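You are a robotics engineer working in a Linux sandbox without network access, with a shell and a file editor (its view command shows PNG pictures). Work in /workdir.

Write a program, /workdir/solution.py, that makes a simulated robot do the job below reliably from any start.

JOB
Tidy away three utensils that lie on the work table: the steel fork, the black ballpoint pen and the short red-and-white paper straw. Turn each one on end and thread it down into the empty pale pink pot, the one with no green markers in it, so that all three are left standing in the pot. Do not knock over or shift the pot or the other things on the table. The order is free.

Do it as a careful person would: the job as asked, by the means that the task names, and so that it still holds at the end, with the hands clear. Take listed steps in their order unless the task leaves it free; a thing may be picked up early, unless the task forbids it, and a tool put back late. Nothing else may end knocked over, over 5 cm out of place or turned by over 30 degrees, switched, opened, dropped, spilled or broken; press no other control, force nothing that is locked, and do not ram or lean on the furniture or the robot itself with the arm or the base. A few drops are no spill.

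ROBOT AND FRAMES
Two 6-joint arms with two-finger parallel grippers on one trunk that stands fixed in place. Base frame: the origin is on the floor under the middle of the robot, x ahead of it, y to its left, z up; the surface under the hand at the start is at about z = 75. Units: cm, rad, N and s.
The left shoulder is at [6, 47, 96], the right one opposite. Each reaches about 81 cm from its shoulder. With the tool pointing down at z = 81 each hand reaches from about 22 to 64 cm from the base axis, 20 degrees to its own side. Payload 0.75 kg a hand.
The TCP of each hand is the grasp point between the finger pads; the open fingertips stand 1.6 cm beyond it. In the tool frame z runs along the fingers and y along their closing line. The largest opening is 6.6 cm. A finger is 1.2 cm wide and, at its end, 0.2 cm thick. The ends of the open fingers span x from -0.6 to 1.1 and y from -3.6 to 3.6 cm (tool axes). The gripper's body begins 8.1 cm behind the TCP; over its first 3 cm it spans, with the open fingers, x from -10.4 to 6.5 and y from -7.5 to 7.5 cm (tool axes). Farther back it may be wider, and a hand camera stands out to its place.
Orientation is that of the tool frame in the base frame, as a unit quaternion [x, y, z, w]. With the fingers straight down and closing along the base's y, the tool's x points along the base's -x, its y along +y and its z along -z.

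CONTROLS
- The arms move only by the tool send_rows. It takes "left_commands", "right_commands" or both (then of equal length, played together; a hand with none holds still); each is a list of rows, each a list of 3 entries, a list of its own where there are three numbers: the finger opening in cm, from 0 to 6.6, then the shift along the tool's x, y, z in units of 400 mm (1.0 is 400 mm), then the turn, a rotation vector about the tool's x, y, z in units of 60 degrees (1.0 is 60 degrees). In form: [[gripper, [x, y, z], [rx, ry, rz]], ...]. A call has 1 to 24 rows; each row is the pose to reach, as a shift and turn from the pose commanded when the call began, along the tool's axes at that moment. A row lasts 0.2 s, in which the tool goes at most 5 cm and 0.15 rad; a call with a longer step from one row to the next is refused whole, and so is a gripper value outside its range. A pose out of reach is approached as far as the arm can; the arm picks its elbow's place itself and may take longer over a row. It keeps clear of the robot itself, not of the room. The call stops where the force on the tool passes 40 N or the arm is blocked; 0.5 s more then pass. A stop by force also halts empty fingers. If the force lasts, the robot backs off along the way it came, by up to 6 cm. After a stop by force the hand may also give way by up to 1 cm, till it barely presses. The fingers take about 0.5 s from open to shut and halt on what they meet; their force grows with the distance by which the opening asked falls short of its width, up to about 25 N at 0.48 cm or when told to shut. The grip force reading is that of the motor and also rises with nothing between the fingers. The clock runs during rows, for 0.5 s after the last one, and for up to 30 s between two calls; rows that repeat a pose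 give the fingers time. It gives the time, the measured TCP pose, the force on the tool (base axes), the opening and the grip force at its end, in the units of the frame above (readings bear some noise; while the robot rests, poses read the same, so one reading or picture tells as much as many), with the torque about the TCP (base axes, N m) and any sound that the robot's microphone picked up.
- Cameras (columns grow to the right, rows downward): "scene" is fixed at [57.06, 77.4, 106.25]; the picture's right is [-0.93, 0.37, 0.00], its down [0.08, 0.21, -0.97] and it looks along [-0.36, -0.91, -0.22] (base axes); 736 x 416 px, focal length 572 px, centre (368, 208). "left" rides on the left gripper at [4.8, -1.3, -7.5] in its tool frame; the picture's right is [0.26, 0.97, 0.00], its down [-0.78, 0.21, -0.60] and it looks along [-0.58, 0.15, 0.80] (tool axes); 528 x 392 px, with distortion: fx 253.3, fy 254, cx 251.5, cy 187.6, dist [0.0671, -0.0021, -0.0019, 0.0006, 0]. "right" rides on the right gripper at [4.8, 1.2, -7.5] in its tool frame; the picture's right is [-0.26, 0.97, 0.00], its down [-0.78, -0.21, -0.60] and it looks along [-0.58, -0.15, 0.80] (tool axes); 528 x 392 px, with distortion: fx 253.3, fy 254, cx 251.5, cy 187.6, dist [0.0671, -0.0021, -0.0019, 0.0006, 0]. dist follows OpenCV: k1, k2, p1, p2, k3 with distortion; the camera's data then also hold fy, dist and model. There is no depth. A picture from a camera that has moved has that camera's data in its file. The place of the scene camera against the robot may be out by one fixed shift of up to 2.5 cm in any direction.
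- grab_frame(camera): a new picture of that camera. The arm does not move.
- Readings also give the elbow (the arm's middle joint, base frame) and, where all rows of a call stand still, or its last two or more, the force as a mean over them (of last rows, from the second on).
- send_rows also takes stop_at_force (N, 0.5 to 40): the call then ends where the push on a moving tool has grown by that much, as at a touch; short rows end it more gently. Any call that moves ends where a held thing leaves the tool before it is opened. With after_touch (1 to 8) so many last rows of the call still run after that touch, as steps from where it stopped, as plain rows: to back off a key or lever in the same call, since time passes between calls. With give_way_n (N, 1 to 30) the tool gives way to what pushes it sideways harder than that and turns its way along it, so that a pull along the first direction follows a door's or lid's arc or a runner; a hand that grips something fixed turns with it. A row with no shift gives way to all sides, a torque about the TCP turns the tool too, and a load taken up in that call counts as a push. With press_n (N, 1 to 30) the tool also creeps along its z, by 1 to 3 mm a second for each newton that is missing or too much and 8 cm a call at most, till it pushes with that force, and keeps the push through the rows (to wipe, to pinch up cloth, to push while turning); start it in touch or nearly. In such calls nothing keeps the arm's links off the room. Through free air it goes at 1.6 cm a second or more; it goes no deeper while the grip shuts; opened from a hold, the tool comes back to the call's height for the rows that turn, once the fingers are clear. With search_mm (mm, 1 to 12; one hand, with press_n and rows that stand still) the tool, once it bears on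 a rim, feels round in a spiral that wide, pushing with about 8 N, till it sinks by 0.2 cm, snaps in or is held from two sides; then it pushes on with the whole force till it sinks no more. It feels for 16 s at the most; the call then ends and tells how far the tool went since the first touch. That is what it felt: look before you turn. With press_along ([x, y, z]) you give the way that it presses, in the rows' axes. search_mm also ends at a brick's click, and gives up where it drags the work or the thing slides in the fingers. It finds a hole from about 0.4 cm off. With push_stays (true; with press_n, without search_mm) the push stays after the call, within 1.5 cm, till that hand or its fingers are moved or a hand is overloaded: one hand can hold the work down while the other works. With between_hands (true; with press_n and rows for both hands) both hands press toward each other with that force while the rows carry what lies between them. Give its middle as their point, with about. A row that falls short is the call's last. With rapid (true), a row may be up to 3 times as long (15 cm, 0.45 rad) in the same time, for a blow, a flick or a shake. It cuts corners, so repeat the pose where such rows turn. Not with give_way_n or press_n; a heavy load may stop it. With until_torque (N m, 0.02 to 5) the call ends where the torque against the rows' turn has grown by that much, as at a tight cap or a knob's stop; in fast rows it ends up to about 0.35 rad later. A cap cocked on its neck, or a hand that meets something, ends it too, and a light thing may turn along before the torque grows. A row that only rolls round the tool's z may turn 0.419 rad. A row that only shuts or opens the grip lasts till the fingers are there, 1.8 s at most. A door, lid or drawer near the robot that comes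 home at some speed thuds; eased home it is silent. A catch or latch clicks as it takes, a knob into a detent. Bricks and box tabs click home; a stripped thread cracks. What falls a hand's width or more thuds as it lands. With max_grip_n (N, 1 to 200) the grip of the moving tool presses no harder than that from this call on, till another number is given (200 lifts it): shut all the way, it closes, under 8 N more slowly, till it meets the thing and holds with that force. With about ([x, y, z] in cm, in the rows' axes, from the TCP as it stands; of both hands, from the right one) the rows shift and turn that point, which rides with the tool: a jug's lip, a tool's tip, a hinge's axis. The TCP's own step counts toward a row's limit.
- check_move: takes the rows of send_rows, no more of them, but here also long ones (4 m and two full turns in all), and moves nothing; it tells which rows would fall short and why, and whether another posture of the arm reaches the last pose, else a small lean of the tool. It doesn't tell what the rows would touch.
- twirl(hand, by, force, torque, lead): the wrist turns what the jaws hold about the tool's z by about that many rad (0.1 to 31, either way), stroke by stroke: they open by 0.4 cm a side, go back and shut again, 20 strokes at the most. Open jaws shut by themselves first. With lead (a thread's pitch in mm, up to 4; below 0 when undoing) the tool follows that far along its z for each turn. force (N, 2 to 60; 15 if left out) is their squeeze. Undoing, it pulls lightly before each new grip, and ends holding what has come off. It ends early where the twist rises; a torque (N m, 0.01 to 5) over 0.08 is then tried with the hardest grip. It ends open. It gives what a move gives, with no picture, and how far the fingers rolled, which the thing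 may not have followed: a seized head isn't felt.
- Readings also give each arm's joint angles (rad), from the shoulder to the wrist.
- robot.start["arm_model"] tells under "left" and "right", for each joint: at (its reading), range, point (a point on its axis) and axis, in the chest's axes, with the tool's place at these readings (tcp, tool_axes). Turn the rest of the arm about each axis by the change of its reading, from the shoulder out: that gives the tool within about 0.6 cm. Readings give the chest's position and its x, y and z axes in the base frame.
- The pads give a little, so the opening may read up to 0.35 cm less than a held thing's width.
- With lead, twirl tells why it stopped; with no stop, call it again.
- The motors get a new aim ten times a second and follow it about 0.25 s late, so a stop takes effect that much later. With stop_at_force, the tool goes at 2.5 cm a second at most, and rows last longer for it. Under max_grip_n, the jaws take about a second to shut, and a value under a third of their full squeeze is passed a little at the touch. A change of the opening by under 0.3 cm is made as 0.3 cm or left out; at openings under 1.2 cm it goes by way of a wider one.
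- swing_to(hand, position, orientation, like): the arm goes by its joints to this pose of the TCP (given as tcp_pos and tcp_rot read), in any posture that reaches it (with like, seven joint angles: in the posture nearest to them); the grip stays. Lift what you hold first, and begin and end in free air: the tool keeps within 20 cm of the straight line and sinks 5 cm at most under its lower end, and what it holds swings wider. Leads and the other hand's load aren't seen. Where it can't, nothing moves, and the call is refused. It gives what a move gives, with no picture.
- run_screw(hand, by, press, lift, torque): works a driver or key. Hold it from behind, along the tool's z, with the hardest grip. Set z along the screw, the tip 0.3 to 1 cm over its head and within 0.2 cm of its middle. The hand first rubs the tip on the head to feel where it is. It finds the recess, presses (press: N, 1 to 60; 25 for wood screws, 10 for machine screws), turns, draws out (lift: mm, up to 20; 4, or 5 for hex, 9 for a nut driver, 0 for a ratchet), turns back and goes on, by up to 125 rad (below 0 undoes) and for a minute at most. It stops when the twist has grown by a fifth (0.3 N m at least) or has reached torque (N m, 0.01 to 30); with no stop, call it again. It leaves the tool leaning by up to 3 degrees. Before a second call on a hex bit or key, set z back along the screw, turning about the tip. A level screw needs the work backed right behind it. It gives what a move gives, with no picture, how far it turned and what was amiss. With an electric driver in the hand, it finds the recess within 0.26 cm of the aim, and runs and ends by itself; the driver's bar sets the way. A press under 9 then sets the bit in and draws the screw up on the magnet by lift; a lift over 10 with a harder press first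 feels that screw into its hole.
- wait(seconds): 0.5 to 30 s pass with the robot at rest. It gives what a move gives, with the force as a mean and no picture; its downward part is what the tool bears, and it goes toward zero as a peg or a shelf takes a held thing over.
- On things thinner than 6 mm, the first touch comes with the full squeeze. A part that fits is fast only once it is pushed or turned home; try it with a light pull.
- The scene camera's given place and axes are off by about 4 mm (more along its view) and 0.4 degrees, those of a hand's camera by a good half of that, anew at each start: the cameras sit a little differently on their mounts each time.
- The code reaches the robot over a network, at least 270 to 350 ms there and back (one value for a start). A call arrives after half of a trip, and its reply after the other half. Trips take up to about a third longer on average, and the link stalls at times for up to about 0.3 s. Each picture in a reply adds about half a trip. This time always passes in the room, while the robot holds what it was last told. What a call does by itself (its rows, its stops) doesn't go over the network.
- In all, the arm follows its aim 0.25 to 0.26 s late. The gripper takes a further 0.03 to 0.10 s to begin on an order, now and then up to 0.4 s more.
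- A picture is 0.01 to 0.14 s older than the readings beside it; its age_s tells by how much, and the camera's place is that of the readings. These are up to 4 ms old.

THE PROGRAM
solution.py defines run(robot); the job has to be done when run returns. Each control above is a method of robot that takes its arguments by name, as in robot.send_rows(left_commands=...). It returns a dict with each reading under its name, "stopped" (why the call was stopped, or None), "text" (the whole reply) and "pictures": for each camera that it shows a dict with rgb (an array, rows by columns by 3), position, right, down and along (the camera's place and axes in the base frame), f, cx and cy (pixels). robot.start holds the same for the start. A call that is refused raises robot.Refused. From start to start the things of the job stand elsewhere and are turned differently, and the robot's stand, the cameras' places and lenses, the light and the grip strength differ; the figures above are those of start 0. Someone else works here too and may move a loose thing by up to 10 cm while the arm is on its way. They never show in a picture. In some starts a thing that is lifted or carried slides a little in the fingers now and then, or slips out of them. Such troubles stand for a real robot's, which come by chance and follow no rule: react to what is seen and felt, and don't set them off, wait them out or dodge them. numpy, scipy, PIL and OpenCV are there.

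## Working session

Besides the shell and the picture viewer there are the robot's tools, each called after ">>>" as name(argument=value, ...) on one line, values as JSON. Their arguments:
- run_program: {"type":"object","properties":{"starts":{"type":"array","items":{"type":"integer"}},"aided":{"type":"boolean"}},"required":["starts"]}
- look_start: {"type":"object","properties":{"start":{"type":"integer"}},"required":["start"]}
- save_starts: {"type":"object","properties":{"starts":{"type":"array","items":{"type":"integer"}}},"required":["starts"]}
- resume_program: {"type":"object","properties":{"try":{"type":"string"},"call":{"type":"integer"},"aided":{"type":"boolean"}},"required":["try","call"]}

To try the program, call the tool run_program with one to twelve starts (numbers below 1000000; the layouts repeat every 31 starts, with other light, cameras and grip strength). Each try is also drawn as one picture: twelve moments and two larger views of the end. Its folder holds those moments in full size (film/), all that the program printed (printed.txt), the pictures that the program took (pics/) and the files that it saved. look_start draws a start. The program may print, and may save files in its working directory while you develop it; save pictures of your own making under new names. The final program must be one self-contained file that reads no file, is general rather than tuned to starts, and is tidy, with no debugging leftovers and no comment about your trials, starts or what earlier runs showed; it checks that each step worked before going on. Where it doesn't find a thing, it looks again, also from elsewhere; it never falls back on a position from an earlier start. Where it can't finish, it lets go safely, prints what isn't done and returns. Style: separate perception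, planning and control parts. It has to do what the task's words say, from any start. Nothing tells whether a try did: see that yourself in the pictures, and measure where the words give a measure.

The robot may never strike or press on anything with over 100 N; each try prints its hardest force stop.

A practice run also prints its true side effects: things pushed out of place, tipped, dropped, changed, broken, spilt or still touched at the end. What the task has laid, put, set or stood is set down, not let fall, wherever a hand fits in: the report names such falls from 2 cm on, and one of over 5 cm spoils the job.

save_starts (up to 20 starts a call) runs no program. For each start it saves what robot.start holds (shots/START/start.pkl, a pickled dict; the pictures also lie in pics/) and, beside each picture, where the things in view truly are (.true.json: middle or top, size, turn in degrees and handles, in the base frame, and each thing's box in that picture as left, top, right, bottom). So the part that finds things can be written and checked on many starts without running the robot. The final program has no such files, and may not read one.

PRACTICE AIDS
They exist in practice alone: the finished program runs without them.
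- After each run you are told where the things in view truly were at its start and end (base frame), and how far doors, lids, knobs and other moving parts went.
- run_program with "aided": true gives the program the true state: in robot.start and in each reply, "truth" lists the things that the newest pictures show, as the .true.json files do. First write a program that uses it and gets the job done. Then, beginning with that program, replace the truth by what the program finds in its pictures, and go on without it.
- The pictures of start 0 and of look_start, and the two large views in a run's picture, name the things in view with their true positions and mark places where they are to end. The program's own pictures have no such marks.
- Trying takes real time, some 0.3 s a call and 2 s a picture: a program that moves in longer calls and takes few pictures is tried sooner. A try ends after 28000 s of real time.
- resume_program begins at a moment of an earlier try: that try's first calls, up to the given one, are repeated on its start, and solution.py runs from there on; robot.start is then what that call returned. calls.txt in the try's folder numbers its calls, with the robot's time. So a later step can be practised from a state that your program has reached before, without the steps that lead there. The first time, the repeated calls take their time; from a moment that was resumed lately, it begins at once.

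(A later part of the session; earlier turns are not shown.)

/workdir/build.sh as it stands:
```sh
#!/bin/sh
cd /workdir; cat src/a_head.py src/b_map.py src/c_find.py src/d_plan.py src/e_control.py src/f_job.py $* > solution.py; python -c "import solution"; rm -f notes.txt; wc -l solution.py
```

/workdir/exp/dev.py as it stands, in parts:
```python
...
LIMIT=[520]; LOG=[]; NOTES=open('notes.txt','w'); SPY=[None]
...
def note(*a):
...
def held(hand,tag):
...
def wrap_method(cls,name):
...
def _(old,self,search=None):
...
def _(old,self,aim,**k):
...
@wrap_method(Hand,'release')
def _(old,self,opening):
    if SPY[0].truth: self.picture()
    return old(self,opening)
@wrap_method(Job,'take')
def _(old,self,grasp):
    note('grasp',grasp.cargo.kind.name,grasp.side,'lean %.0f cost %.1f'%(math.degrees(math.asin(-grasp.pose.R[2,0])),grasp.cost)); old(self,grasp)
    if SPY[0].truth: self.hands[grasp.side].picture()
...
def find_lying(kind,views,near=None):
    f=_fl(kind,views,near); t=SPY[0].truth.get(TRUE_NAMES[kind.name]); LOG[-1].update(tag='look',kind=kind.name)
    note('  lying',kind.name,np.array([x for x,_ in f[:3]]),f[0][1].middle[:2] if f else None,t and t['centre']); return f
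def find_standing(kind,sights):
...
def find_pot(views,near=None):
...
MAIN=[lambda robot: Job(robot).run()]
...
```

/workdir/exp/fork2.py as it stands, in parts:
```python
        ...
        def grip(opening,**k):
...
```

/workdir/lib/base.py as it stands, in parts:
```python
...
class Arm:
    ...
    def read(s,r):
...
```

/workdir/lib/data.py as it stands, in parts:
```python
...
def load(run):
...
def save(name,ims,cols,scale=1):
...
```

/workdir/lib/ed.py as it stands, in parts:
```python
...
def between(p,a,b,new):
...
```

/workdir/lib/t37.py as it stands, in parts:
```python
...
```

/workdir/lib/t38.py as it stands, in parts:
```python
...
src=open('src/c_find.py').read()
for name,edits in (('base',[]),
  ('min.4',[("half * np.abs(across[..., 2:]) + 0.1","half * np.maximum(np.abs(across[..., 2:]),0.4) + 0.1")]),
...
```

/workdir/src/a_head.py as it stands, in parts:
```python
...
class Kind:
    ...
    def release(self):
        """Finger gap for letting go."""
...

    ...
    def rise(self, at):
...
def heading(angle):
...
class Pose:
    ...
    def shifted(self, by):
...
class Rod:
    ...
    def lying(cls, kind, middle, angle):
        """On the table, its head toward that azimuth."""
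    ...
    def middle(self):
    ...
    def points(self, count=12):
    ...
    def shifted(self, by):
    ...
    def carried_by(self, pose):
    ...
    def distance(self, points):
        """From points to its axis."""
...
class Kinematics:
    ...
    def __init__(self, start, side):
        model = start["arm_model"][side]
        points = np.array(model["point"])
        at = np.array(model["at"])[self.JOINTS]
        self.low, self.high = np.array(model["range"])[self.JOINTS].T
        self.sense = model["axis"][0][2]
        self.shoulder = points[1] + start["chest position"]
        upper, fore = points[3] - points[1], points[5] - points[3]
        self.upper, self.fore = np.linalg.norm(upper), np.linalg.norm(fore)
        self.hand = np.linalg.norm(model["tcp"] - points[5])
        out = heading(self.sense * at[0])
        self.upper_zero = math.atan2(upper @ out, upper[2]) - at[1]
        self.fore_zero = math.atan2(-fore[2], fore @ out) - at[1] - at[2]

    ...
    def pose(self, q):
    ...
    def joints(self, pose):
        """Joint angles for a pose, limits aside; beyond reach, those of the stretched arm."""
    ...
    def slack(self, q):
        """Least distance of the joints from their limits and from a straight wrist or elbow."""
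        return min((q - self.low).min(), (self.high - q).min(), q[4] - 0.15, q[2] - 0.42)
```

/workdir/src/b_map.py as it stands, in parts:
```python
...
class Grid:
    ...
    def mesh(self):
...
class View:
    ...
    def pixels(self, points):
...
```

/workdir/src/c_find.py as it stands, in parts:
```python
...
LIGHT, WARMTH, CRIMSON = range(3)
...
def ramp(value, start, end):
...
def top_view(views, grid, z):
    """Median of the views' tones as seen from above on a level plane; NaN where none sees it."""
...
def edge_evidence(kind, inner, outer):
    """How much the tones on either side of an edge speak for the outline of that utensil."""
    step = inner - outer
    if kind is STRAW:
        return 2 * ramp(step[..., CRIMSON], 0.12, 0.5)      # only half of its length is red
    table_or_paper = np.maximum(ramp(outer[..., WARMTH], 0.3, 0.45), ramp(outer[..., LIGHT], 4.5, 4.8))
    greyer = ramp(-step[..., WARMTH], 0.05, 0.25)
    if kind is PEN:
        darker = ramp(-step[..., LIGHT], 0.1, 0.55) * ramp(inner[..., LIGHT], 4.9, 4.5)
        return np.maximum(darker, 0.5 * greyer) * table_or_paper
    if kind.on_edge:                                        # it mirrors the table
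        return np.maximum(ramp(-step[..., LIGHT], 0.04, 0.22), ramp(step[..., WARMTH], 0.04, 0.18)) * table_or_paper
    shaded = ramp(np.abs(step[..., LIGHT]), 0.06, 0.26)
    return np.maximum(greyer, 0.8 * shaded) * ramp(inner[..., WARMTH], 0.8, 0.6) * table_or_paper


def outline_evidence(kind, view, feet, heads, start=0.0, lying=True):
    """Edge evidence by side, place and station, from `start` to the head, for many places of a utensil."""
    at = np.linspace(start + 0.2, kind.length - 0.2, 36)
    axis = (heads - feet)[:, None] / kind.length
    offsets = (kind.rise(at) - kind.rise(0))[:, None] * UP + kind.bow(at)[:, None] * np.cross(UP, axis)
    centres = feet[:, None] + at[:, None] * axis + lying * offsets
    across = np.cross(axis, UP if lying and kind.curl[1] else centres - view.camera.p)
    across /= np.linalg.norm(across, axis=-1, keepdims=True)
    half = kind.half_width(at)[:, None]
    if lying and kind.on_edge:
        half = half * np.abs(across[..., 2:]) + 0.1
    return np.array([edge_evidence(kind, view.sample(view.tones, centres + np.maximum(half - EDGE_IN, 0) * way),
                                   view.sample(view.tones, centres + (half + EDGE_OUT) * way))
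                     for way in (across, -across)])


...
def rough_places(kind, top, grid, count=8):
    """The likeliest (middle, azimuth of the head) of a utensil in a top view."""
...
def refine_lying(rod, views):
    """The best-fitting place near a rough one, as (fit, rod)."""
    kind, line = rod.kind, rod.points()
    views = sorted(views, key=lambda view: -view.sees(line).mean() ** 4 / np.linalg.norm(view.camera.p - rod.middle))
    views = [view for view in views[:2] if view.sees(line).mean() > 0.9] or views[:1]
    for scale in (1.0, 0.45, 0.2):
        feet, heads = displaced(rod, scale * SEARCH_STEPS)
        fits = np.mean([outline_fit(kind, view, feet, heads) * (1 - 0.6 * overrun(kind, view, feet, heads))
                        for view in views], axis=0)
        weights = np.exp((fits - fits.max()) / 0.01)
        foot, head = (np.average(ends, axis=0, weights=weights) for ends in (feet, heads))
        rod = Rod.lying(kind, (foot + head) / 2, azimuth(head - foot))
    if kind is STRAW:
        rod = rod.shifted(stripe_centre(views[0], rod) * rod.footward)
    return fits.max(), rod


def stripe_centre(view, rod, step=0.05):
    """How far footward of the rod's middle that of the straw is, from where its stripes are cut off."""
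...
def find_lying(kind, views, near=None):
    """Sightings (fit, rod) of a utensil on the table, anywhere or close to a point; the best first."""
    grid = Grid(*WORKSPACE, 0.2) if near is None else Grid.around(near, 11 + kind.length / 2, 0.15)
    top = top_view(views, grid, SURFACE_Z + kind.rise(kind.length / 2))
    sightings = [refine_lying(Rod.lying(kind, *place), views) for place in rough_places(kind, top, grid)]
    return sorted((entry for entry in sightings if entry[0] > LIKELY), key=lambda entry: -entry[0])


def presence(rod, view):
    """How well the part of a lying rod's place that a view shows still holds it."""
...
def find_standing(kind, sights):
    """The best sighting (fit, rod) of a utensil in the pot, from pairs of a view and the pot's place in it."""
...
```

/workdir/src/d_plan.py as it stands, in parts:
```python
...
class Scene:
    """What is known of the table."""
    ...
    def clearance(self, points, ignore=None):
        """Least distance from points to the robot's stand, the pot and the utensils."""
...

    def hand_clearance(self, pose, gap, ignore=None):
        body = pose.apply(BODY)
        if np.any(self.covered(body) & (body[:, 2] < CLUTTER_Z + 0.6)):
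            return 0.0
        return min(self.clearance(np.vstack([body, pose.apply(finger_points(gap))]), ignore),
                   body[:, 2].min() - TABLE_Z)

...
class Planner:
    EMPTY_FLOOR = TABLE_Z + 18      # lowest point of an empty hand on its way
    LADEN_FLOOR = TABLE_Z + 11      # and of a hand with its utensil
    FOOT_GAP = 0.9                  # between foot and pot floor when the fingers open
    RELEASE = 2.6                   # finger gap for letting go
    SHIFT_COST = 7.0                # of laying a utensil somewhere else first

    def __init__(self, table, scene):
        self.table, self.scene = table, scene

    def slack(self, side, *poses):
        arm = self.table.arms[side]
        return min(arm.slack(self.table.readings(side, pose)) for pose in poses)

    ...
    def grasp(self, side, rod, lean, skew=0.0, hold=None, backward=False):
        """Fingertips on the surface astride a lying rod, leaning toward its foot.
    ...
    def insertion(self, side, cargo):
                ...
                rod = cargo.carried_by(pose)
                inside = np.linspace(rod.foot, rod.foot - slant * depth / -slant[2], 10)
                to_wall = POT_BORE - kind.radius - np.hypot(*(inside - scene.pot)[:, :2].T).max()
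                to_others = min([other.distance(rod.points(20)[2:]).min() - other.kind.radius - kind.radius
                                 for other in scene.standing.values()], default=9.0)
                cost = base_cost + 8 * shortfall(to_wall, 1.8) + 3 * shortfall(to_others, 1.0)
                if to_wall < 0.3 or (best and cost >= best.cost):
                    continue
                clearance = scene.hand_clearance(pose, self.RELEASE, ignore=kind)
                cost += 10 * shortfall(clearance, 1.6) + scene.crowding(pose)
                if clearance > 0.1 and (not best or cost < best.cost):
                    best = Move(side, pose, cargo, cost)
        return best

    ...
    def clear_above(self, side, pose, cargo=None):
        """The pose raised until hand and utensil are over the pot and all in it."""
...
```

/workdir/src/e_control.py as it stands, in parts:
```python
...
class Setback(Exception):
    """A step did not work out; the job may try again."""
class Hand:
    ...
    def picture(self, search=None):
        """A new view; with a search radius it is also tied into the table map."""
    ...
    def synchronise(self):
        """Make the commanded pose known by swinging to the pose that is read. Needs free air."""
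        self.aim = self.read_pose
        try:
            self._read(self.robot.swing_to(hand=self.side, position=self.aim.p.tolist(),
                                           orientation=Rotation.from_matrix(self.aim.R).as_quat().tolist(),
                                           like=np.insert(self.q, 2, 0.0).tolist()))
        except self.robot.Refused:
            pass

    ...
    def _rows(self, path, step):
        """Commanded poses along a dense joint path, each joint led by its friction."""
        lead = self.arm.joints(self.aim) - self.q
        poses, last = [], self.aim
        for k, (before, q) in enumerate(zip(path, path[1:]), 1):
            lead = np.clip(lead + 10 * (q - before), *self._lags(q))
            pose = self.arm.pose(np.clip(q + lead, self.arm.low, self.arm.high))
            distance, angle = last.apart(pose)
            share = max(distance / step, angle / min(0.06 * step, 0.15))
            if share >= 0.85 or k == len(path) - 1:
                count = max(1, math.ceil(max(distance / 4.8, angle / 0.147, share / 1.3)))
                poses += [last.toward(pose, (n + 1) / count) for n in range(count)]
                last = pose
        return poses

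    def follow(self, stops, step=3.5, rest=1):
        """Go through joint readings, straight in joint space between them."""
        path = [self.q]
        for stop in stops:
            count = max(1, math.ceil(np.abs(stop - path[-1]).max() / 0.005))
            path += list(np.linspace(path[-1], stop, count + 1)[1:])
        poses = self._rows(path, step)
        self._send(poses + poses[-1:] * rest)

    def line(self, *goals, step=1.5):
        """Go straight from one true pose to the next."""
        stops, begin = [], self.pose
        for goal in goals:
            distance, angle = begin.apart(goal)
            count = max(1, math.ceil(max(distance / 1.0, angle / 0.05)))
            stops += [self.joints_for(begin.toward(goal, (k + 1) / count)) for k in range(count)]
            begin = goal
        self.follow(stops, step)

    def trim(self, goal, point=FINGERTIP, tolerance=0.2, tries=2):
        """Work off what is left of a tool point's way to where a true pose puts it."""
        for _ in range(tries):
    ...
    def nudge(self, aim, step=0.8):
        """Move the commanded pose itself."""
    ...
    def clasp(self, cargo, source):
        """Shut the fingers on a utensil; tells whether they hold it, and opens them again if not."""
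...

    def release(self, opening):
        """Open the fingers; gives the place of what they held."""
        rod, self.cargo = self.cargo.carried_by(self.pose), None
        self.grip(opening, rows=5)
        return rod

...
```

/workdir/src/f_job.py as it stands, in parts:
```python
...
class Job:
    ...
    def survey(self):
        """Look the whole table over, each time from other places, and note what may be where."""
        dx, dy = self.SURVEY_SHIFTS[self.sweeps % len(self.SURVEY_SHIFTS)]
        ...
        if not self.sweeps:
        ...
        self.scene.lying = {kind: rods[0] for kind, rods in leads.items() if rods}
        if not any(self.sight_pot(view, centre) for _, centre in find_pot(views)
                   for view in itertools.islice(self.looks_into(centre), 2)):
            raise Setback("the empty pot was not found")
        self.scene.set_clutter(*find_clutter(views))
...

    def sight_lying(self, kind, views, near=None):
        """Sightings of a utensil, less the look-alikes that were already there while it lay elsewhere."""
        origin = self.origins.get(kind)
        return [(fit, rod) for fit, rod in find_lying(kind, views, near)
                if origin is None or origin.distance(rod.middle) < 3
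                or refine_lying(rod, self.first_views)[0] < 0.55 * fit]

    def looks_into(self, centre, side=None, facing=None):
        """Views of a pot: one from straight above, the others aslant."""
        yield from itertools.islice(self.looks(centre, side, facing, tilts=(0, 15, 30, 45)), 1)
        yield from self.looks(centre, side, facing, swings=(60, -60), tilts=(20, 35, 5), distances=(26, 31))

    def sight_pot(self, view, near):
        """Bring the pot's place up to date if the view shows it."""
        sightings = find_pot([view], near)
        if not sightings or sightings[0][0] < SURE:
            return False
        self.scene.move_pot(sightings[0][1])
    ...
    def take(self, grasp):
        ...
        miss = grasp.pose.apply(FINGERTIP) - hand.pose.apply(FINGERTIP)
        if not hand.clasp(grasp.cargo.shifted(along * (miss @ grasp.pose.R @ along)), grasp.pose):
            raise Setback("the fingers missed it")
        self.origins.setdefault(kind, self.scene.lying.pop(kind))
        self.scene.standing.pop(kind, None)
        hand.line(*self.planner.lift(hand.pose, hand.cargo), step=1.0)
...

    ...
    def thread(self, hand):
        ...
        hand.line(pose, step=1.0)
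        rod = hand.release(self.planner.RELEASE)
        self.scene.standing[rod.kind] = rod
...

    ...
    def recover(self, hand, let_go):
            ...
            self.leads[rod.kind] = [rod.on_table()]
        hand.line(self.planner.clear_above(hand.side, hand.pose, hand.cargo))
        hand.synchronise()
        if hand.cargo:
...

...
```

```bash
cd /workdir; python - <<'E'
import sys; sys.path.insert(0,'lib'); from ed import *
A,C,D,E,F=['src/%s.py'%n for n in ('a_head','c_find','d_plan','e_control','f_job')]
sub(C,"half = half * np.abs(across[..., 2:]) + 0.1","half = half * np.hypot(across[..., 2:], 0.5)        # its shadow widens it")
sub(C,"""    top = top_view(views, grid, SURFACE_Z + kind.rise(kind.length / 2))
    sightings = [refine_lying(Rod.lying(kind, *place), views) for place in rough_places(kind, top, grid)]
    return sorted((entry for entry in sightings if entry[0] > LIKELY), key=lambda entry: -entry[0])
""","""    top = top_view(views, grid, SURFACE_Z + kind.rise(kind.length / 2))
    if kind.on_edge:
        top[grid.mesh()[0] < PLINTH_FRONT_X + 3] = np.nan       # the plinth's edge looks much like it
    sightings = [refine_lying(Rod.lying(kind, *place), views) for place in rough_places(kind, top, grid)]
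    return sorted((entry for entry in sightings if entry[0] > LIKELY), key=lambda entry: -entry[0])
""")
sub(C,"""    return fits.max(), rod


def stripe""","""    return fits.max() * (0.87 if kind.on_edge else 1), rod       # a plain dark line proves less


def stripe""")
# kinematics: keep the wrist bent
sub(A,"""        self.sense = model["axis"][0][2]
""","""        self.low[4] = 0.15          # a straighter wrist could turn over
        self.sense = model["axis"][0][2]
""")
sub(A,'''        """Least distance of the joints from their limits and from a straight wrist or elbow."""
        return min((q - self.low).min(), (self.high - q).min(), q[4] - 0.15, q[2] - 0.42)''','''        """Least distance of the joints from their limits and from a straight elbow."""
        return min((q - self.low).min(), (self.high - q).min(), q[2] - 0.42)''')
sub(D,"    RELEASE = 2.6                   # finger gap for letting go\n","")
sub(D,"scene.hand_clearance(pose, self.RELEASE, ignore=kind)","scene.hand_clearance(pose, kind.release, ignore=kind)")
sub(E,'''        """Make the commanded pose known by swinging to the pose that is read. Needs free air."""
        self.aim = self.read_pose
''','''        """Swing to the pose that is read, which makes command and posture known. Needs free air."""
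        self.aim = self.read_pose
''')
sub(E,"like=np.insert(self.q, 2, 0.0).tolist()","like=np.insert(self.arm.joints(self.aim), 2, 0.0).tolist()")
sub(E,"""        poses, last = [], self.aim
""","""        poses, last, last_q = [], self.aim, self.q
""")
sub(E,"""            share = max(distance / step, angle / min(0.06 * step, 0.15))
""","""            share = max(distance / step, angle / min(0.06 * step, 0.15), np.abs(q - last_q).max() / 0.3)
""")
sub(E,"""                last = pose
""","""                last, last_q = pose, q
""")
sub(E,'''straight in joint space between them."""
        path = [self.q]
''','''straight in joint space between them."""
        if np.abs(self.arm.joints(self.read_pose) - self.q).max() > 1:
            raise Setback(f"the {self.side} wrist has turned over")
        path = [self.q]
''')
sub(E,"""            begin = goal
        self.follow(stops, step)
""","""            begin = goal
        if np.abs(np.diff([self.q] + stops, axis=0)).max() > 2:
            raise Setback(f"the {self.side} wrist cannot follow a straight line here")
        self.follow(stops, step)
""")
sub(E,'''    def release(self, opening):
        """Open the fingers; gives the place of what they held."""
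        rod, self.cargo = self.cargo.carried_by(self.pose), None
        self.grip(opening, rows=5)
''','''    def release(self, opening=None):
        """Open the fingers; gives the place of what they held."""
        rod, self.cargo = self.cargo.carried_by(self.pose), None
        self.grip(opening or rod.kind.release, rows=5)
''')
s=open(F).read().replace("hand.release(self.planner.RELEASE)","hand.release()"); open(F,'w').write(s)
sub(F,"""        hand.line(self.planner.clear_above(hand.side, hand.pose, hand.cargo))
""","""        free = self.planner.clear_above(hand.side, hand.pose, hand.cargo)
        hand.nudge(hand.aim.shifted(free.p - hand.pose.p), step=1.5)
""")
sub(F,"""        if not any(self.sight_pot(view, centre) for _, centre in find_pot(views)
                   for view in itertools.islice(self.looks_into(centre), 2)):
""","""        centres = [self.scene.pot] * (self.scene.pot is not None) + [centre for _, centre in find_pot(views)]
        if not any(self.sight_pot(view, centre) for centre in centres
                   for view in itertools.islice(self.looks_into(centre), 2)):
""")
between(F,"    def sight_lying(","    def looks_into(",'''    def sight_lying(self, kind, views, near=None):
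        """Sightings of a utensil at different places, the best first.

        Once handled it may rest on any side, and what was there all along can only be a look-alike.
        """
        origin = self.origins.get(kind)
        kinds = (FORK, *FALLEN_FORKS) if origin and kind == FORK else (kind,)
        kept = []
        for fit, rod in sorted((entry for way in kinds for entry in find_lying(way, views, near)),
                               key=lambda entry: -entry[0]):
            if (all(np.linalg.norm(rod.middle - other.middle) > 2.5 for _, other in kept)
                    and (not origin or origin.distance(rod.middle) < 3
                         or refine_lying(rod, self.first_views)[0] < 0.55 * fit)):
                kept.append((fit, rod))
        return kept

''')
sub(F,"""        if not hand.clasp(grasp.cargo.shifted(along * (miss @ grasp.pose.R @ along)), grasp.pose):
            raise Setback("the fingers missed it")
        self.origins.setdefault(kind, self.scene.lying.pop(kind))
""","""        self.origins.setdefault(kind, rod)
        if not hand.clasp(grasp.cargo.shifted(along * (miss @ grasp.pose.R @ along)), grasp.pose):
            raise Setback("the fingers missed it")
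        del self.scene.lying[kind]
""")
sub('exp/dev.py',"""def _(old,self,opening):
    if SPY[0].truth: self.picture()
    return old(self,opening)""","""def _(old,self,*opening):
    if SPY[0].truth: self.picture()
    return old(self,*opening)""")
sub('exp/dev.py',"note('  lying',kind.name,","note('  lying',kind.name if kind in (PEN,STRAW) or kind is FORK else 'up' if kind.curl[1] else 'edge',")
sub('exp/dev.py',"note('grasp',grasp.cargo.kind.name,","note('grasp',grasp.cargo.kind.name,grasp.cargo.kind.curl if grasp.cargo.kind==FORK and grasp.cargo.kind is not FORK else '',")
E
grep -n "RELEASE\| is FORK\|is not FORK\|reversible" src/*.py
cat > lib/t39.py <<'E'
import sys
sys.path.insert(0,'lib'); from data import *
out=[]
for run in sorted(glob.glob('runs/018_*')+glob.glob('runs/015_*')):
    V=load(run); first=V[:14]; res=[]
    for v in [v for v in V if v.e.get('tag')=='inspect'][-6:]:
        c=np.array(v.e['truth']['pen pot']['centre'])
        f=[x for k in FALLEN_FORKS[1:2] for x in find_lying(k,[v],c)]
        f=[(fit,r) for fit,r in f if fit>0.5 and refine_lying(r,first)[0]<0.55*fit]
        res+=[(round(float(fit),2),v.e['n'],np.round(r.middle[:2]).tolist()) for fit,r in f[:1]]
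    print(run,res)
E
time python lib/t39.py
```

```text
src/a_head.py:71:    def reversible(self):
src/c_find.py:189:    for way in [rod, rod.reversed()][:1 + rod.kind.reversible]:
src/d_plan.py:168:        rods = [rod, rod.reversed()] if rod.kind.reversible else [rod]
src/d_plan.py:197:        holds = (0.5, 0.3, 0.7) if kind.reversible else (kind.hold / kind.length, 0.42, 0.3)
runs/015_start75 [(0.51, 97, [31.0, 5.0]), (0.72, 99, [47.0, -2.0]), (0.62, 131, [32.0, 10.0]), (0.58, 134, [31.0, 8.0]), (0.59, 137, [31.0, 12.0]), (0.64, 140, [33.0, 3.0])]
runs/015_start76 [(0.59, 98, [31.0, 11.0]), (0.53, 100, [29.0, 11.0]), (0.57, 131, [29.0, 17.0])]
runs/015_start77 [(0.66, 106, [38.0, 22.0]), (0.62, 108, [39.0, 21.0]), (0.61, 136, [38.0, 19.0]), (0.58, 138, [40.0, 17.0])]
runs/015_start78 [(0.77, 69, [49.0, -8.0]), (0.5, 71, [46.0, -4.0]), (0.77, 101, [49.0, -8.0]), (0.59, 103, [46.0, -0.0]), (0.62, 136, [47.0, 6.0]), (0.7, 138, [50.0, 7.0])]
runs/015_start79 [(0.72, 94, [40.0, -21.0]), (0.53, 97, [37.0, -24.0]), (0.56, 294, [39.0, -19.0]), (0.56, 297, [38.0, -24.0])]
runs/015_start80 [(0.62, 111, [34.0, 9.0]), (0.51, 113, [32.0, 8.0]), (0.51, 145, [33.0, 11.0]), (0.53, 148, [41.0, 12.0])]
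runs/015_start81 [(0.56, 103, [31.0, 8.0]), (0.5, 138, [29.0, 13.0])]
runs/015_start82 [(0.6, 98, [45.0, 8.0]), (0.7, 101, [50.0, -2.0]), (0.59, 135, [44.0, 7.0]), (0.67, 137, [43.0, 4.0])]
runs/015_start83 [(0.54, 97, [32.0, 7.0]), (0.61, 129, [31.0, 12.0]), (0.53, 132, [32.0, 6.0])]
runs/018_start79 [(0.64, 98, [39.0, -20.0]), (0.54, 170, [39.0, -24.0]), (0.54, 172, [39.0, -24.0])]
runs/018_start84 [(0.6, 96, [39.0, 9.0]), (0.71, 98, [40.0, 7.0]), (0.74, 131, [45.0, 22.0]), (0.68, 133, [47.0, 16.0])]
runs/018_start85 [(0.66, 69, [45.0, -7.0]), (0.66, 102, [45.0, -7.0]), (0.5, 138, [30.0, 1.0])]
runs/018_start86 [(0.65, 98, [31.0, -7.0]), (0.67, 100, [29.0, -8.0]), (0.57, 130, [31.0, 0.0]), (0.68, 133, [31.0, -10.0])]
runs/018_start87 [(0.54, 115, [39.0, -9.0]), (0.54, 144, [39.0, -3.0])]
runs/018_start88 [(0.5, 100, [27.0, 13.0]), (0.66, 130, [28.0, 21.0]), (0.65, 132, [32.0, 21.0])]
runs/018_start89 []
runs/018_start90 [(0.65, 94, [31.0, 18.0]), (0.52, 96, [30.0, 15.0]), (0.56, 127, [29.0, 29.0]), (0.79, 129, [37.0, 25.0])]
runs/018_start91 [(0.7, 65, [47.0, -8.0]), (0.69, 93, [46.0, -8.0]), (0.67, 95, [41.0, -0.0]), (0.61, 133, [44.0, 9.0])]
runs/018_start92 [(0.6, 106, [34.0, -6.0]), (0.54, 108, [35.0, -5.0]), (0.53, 140, [34.0, -5.0])]
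real	1m22.868s
user	1m23.527s
sys	0m1.424s
```

```bash
cd /workdir; cat > lib/t40.py <<'E'
import sys
sys.path.insert(0,'lib'); from data import *
ims=[]
for run,n in (('015_start75',99),('015_start77',106),('015_start78',138),('015_start79',94),('018_start84',98),('018_start84',131),('018_start86',100),('018_start90',129),('018_start88',130)):
    V=load('runs/'+run); v=[v for v in V if v.e['n']==n][0]; c=np.array(v.e['truth']['pen pot']['centre'])
    fit,r=[(f,r) for f,r in find_lying(FALLEN_FORKS[1],[v],c) if refine_lying(r,V[:14])[0]<0.55*f][0]
    im=v.rgb.copy()
    for p in v.pixels(r.points(8)): cv2.circle(im,tuple(np.int32(p)),2,(0,255,0),-1)
    ims.append(im)
save('fp.png',ims,3,0.75)
E
python lib/t40.py
```

```text
(no output)
```

View /workdir/v/fp.png

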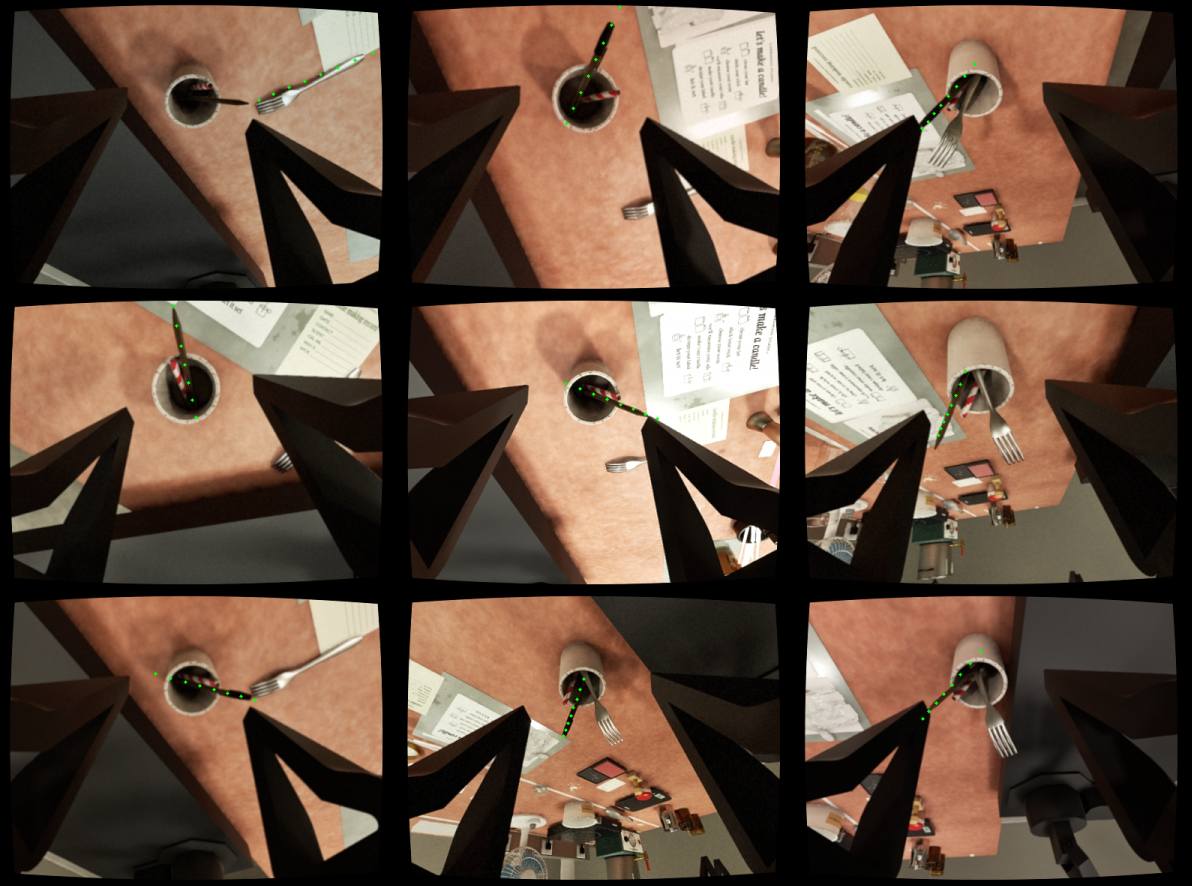

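```bash
cd /workdir; python - <<'E'
import sys; sys.path.insert(0,'lib'); from ed import *
C='src/c_find.py'
sub(C,"""        return np.maximum(ramp(-step[..., LIGHT], 0.04, 0.22), ramp(step[..., WARMTH], 0.04, 0.18)) * table_or_paper
""","""        deeper = np.maximum(ramp(-step[..., LIGHT], 0.04, 0.22), ramp(step[..., WARMTH], 0.04, 0.18))
        return deeper * ramp(inner[..., WARMTH], 0.25, 0.45) * table_or_paper
""")
s=open('lib/t38.py').read(); a=s.index("for name,edits in ("); b=s.index("    s=src")
open('lib/t38.py','w').write(s[:a]+"for name,edits in (('base',[]),):\n"+s[b:])
E
python lib/t38.py & python lib/t39.py; wait; python lib/t37.py | sed 's/np.float[0-9]*//g' | cut -c1-150
```

```text
base fit [0.44 0.67 0.76] margin [0.01 0.03 0.11] wrong 0 40 along [0.18 0.83 1.93] side [0.31 0.65 0.8 ]
runs/015_start75 [(0.61, 131, [32.0, 10.0]), (0.59, 134, [32.0, 5.0]), (0.58, 140, [35.0, 2.0])]
runs/015_start76 [(0.61, 98, [32.0, 11.0])]
runs/015_start77 [(0.65, 106, [38.0, 23.0]), (0.61, 108, [38.0, 20.0]), (0.58, 136, [40.0, 22.0])]
runs/015_start78 [(0.59, 69, [51.0, -8.0]), (0.64, 101, [47.0, -1.0]), (0.58, 103, [46.0, -0.0]), (0.57, 136, [45.0, 8.0]), (0.6, 138, [49.0, 7.0])]
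runs/015_start79 [(0.6, 94, [39.0, -21.0]), (0.54, 294, [39.0, -19.0])]
runs/015_start80 [(0.65, 111, [34.0, 10.0]), (0.59, 113, [32.0, 9.0]), (0.51, 145, [32.0, 20.0]), (0.57, 148, [41.0, 12.0])]
runs/015_start81 [(0.53, 103, [30.0, 8.0])]
runs/015_start82 [(0.6, 98, [45.0, 8.0]), (0.52, 101, [45.0, 6.0]), (0.59, 135, [44.0, 8.0]), (0.67, 137, [43.0, 3.0])]
runs/015_start83 [(0.52, 97, [32.0, 7.0]), (0.53, 129, [31.0, 12.0])]
runs/018_start79 [(0.62, 98, [39.0, -20.0]), (0.5, 170, [39.0, -24.0])]
runs/018_start84 [(0.52, 96, [39.0, 9.0]), (0.63, 98, [41.0, 6.0]), (0.71, 131, [45.0, 22.0]), (0.67, 133, [47.0, 17.0])]
runs/018_start85 []
runs/018_start86 [(0.6, 98, [32.0, -8.0]), (0.64, 100, [30.0, -9.0]), (0.51, 130, [31.0, -0.0]), (0.59, 133, [31.0, -10.0])]
runs/018_start87 [(0.53, 113, [36.0, -4.0]), (0.53, 115, [39.0, -9.0]), (0.56, 144, [38.0, 0.0])]
runs/018_start88 [(0.58, 130, [27.0, 20.0]), (0.63, 132, [32.0, 22.0])]
runs/018_start89 []
runs/018_start90 [(0.58, 94, [31.0, 18.0]), (0.54, 127, [34.0, 30.0]), (0.76, 129, [37.0, 25.0])]
runs/018_start91 [(0.58, 95, [40.0, 1.0])]
runs/018_start92 [(0.51, 106, [33.0, -7.0])]
019_start75 116 (18,-39) (18,35) (18,39) (19,-35) (19,33) (18,-36) (19,31) *0 (72,30) *177 (40,37) (40,36) (72,25) (68,-53) (18,41) (71,-52)
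    [(0, (0.72), (0.5), -2), (0, (0.6), (1.3), 176), (1, (0.71), (0.4), -3), (1, (0.64), (0.7), -180)]
019_start75 162 (71,30) (18,16) (71,28) (18,17) *-180 (18,12) *-3 (19,5) (19,23) (18,-26) (18,-25) (19,30) (39,37) (39,37) (19,31) (18,20)
    [(0, (0.72), (0.6), -6), (0, (0.55), (0.6), 176), (1, (0.62), (0.4), 177), (1, (0.58), (0.5), -3)]
019_start75 208 *177 (18,23) (71,29) (19,21) (18,-14) (18,8) *-3 (19,5) (19,-2) (19,29) (19,-6) (19,40) (39,37) (40,36) (19,38) (18,-30)
    [(0, (0.76), (0.7), -3), (0, (0.69), (1.7), 175), (1, (0.7), (0.5), 179), (1, (0.69), (0.7), -3)]
019_start77 409 (18,-35) (18,38) (18,38) (18,-38) (71,29) (71,29) *3 *-177 (18,34) (36,33) (36,34) (18,33) (71,25) (67,-52) (69,-29) (67,-55)
    [(0, (0.65), (1.4), -175), (0, (0.63), (0.4), 3), (1, (0.78), (0.5), 4), (1, (0.65), (0.9), -173)]
019_start77 451 (18,18) (18,25) (17,25) (71,28) (71,30) (18,11) (18,7) (17,29) (18,-3) *0 *-177 (17,15) (36,33) (35,33) (17,38) (18,48)
    [(0, (0.66), (0.3), 3), (0, (0.65), (0.6), -180), (1, (0.69), (0.4), 4), (1, (0.65), (0.9), -177)]
019_start77 493 (18,24) (18,24) (18,-21) (18,-14) (71,30) (18,-26) (18,-5) *0 *-177 (18,-5) (35,34) (18,11) (35,33) (18,20) (17,31) (71,32)
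    [(0, (0.59), (0.3), 2), (0, (0.59), (1.1), -177), (1, (0.68), (0.5), 3), (1, (0.57), (1.3), -174)]
019_start81 154 (18,-37) (18,36) (18,37) (71,25) (18,-34) *1 *178 (28,27) (29,26) (18,-32) (73,-62) (73,-63) (71,26) (44,53) (24,29) (44,-24)
    [(0, (0.76), (0.7), -2), (0, (0.47), (1.7), 176), (1, (0.65), (0.7), -1), (1, (0.42), (1.1), 178)]
019_start81 196 (71,24) (18,-8) (71,24) (18,-7) (18,25) (18,26) *-2 *178 (18,50) (18,16) (29,26) (27,27) (18,35) (18,20) (18,6) (25,28)
    [(0, (0.81), (0.4), -3), (0, (0.71), (1.2), 175), (1, (0.73), (0.4), -2), (1, (0.65), (1.1), 176)]
019_start81 242 (71,24) (18,-18) (71,25) (18,-14) (18,-13) (18,31) *1 (18,32) (18,37) (18,-24) *178 (18,46) (18,41) (18,17) (28,27) (29,26)
    [(0, (0.65), (0.4), -3), (0, (0.58), (0.6), 175), (1, (0.62), (0.5), -1), (1, (0.58), (0.4), 178)]
```

```bash
cd /workdir; python - <<'E'
import sys; sys.path.insert(0,'lib'); from ed import *
C,D,F='src/c_find.py','src/d_plan.py','src/f_job.py'
sub(C,"""        deeper = np.maximum(ramp(-step[..., LIGHT], 0.04, 0.22), ramp(step[..., WARMTH], 0.04, 0.18))
        return deeper * ramp(inner[..., WARMTH], 0.25, 0.45) * table_or_paper
""","""        return np.maximum(ramp(-step[..., LIGHT], 0.04, 0.22), ramp(step[..., WARMTH], 0.04, 0.18)) * table_or_paper
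""")
sub(D,"""    def hand_clearance(self""",'''    def hides(self, rod, eye):
        """Whether other things cover much of a lying rod's place, seen from a point."""
        return np.mean([self.clearance(np.linspace(point, eye, 40), rod.kind) < 0.8 for point in rod.points()]) > 0.3

    def hand_clearance(self''')
between(F,"    def sight_lying(","    def looks_into(",'''    def sight_lying(self, kind, views, near=None):
        """Sightings of a utensil at different places, the best first; once handled it may rest on any side."""
        kinds = (FORK, *FALLEN_FORKS) if kind == FORK and kind in self.origins else (kind,)
        sightings = sorted((entry for way in kinds for entry in find_lying(way, views, near)), key=lambda entry: -entry[0])
        kept = []
        for fit, rod in sightings:
            if (all(np.linalg.norm(rod.middle - other.middle) > 2.5 for _, other in kept)
                    and not self.is_look_alike(fit, rod, views)):
                kept.append((fit, rod))
        return kept

    def is_look_alike(self, fit, rod, views):
        """Whether a sighting is of what stands in the pot, or of what was there while the utensil lay elsewhere."""
        if rod.kind.on_edge and all(self.scene.hides(rod, view.camera.p) for view in views):
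            return True
        origin = self.origins.get(rod.kind, rod)
        return origin.distance(rod.middle) > 3 and refine_lying(rod, self.first_views)[0] > 0.55 * fit

''')
E
cat > lib/t39.py <<'E'
import sys
sys.path.insert(0,'lib'); from data import *
exec(open('src/d_plan.py').read())
for run in sorted(glob.glob('runs/018_*')+glob.glob('runs/015_*'))[int(sys.argv[1])::2]:
    V=load(run); first=V[:14]; res=[]
    I=[v for v in V if v.e.get('tag')=='inspect']
    for v in I[-6:]:
        c=np.array(v.e['truth']['pen pot']['centre']); p=find_pot([v],c)
        if not p: continue
        sc=Scene(pot=p[0][1]); sc.standing={k:find_standing(k,[(w,p[0][1]) for w in I if abs(w.e['n']-v.e['n'])<7])[1] for k in (PEN,STRAW)}
        f=[x for k in FALLEN_FORKS[1:2] for x in find_lying(k,[v],c)]
        tf=v.e['truth']['fork']['centre']
        f=[(fit,r) for fit,r in f if fit>0.45 and refine_lying(r,first)[0]<0.55*fit and not sc.hides(r,v.camera.p) and (tf[2]>77 or np.linalg.norm(r.middle-tf)>3)]
        res+=[(round(float(fit),2),v.e['n'],np.round(r.middle[:2]).tolist()) for fit,r in f[:1]]
    print(run,res)
E
python lib/t39.py 0 & python lib/t39.py 1; wait
```

```text
runs/015_start76 []
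runs/015_start78 []
runs/015_start80 [(0.47, 145, [32.0, 23.0])]
runs/015_start82 [(0.46, 137, [59.0, 7.0])]
runs/018_start79 []
runs/018_start85 []
runs/018_start87 []
runs/018_start89 []
runs/018_start91 [(0.5, 133, [46.0, 19.0])]
runs/015_start75 []
runs/015_start77 []
runs/015_start79 []
runs/015_start81 []
runs/015_start83 []
runs/018_start84 []
runs/018_start86 []
runs/018_start88 []
runs/018_start90 []
runs/018_start92 []
```

```bash
cd /workdir; cat > lib/t41.py <<'E'
import sys
sys.path.insert(0,'lib'); from data import *
rng=np.random.default_rng(0); out={0:[],2:[]}
for run in sorted(glob.glob('runs/018_*')+glob.glob('runs/015_*')):
    V=load(run)[:14]; c=np.array(V[-1].e['truth']['pen pot']['centre'])
    for _ in range(10):
        m=c+rng.uniform(6,16)*heading(rng.uniform(-2.2,1.5)); a=rng.uniform(0,6.28)
        for j in out: out[j].append(refine_lying(Rod.lying(((FORK,)+FALLEN_FORKS)[j],m,a),V)[0])
for j in out: print(j,np.percentile(out[j],[25,50,75,90,95,99]))
E
python lib/t41.py
```

```text
0 [0.   0.03 0.07 0.12 0.15 0.23]
2 [0.01 0.03 0.07 0.11 0.15 0.21]
```

```bash
cd /workdir; cat > exp/drops.py <<'E'

import random
LIMIT[0]=1100
RNG=random.Random(); BUDGET={'straw':1,'pen':1,'fork':2}; FUSE=[None]
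@wrap_method(Job,'thread')
def _(old,self,hand):
    name=hand.cargo.kind.name
    FUSE[0]=RNG.randrange(3,38) if BUDGET[name]>0 else None
    try: old(self,hand)
    finally: FUSE[0]=None
@wrap_method(Hand,'_send')
def _(old,self,poses,**k):
    if FUSE[0] is None or not self.cargo: return old(self,poses,**k)
    if len(poses)<FUSE[0]:
        FUSE[0]-=len(poses); return old(self,poses,**k)
    n,FUSE[0]=FUSE[0],None; old(self,poses[:n],**k)
    BUDGET[self.cargo.kind.name]-=1; note('STOPPED forced drop',self.cargo.carried_by(self.pose).foot)
    keep=self.opening; self.opening=float(self.gap+1.2); old(self,[self.aim]*3); self.opening=keep; self.slipped=True
    raise Setback('forced drop')
def main(robot):
    RNG.seed(int(robot.start['right_tcp_pos'][0]*100)+int(robot.start['left_tcp_pos'][1]*100)); Job(robot).run()
MAIN[0]=main
E
./build.sh exp/dev.py exp/drops.py
```

```text
1828 solution.py
```

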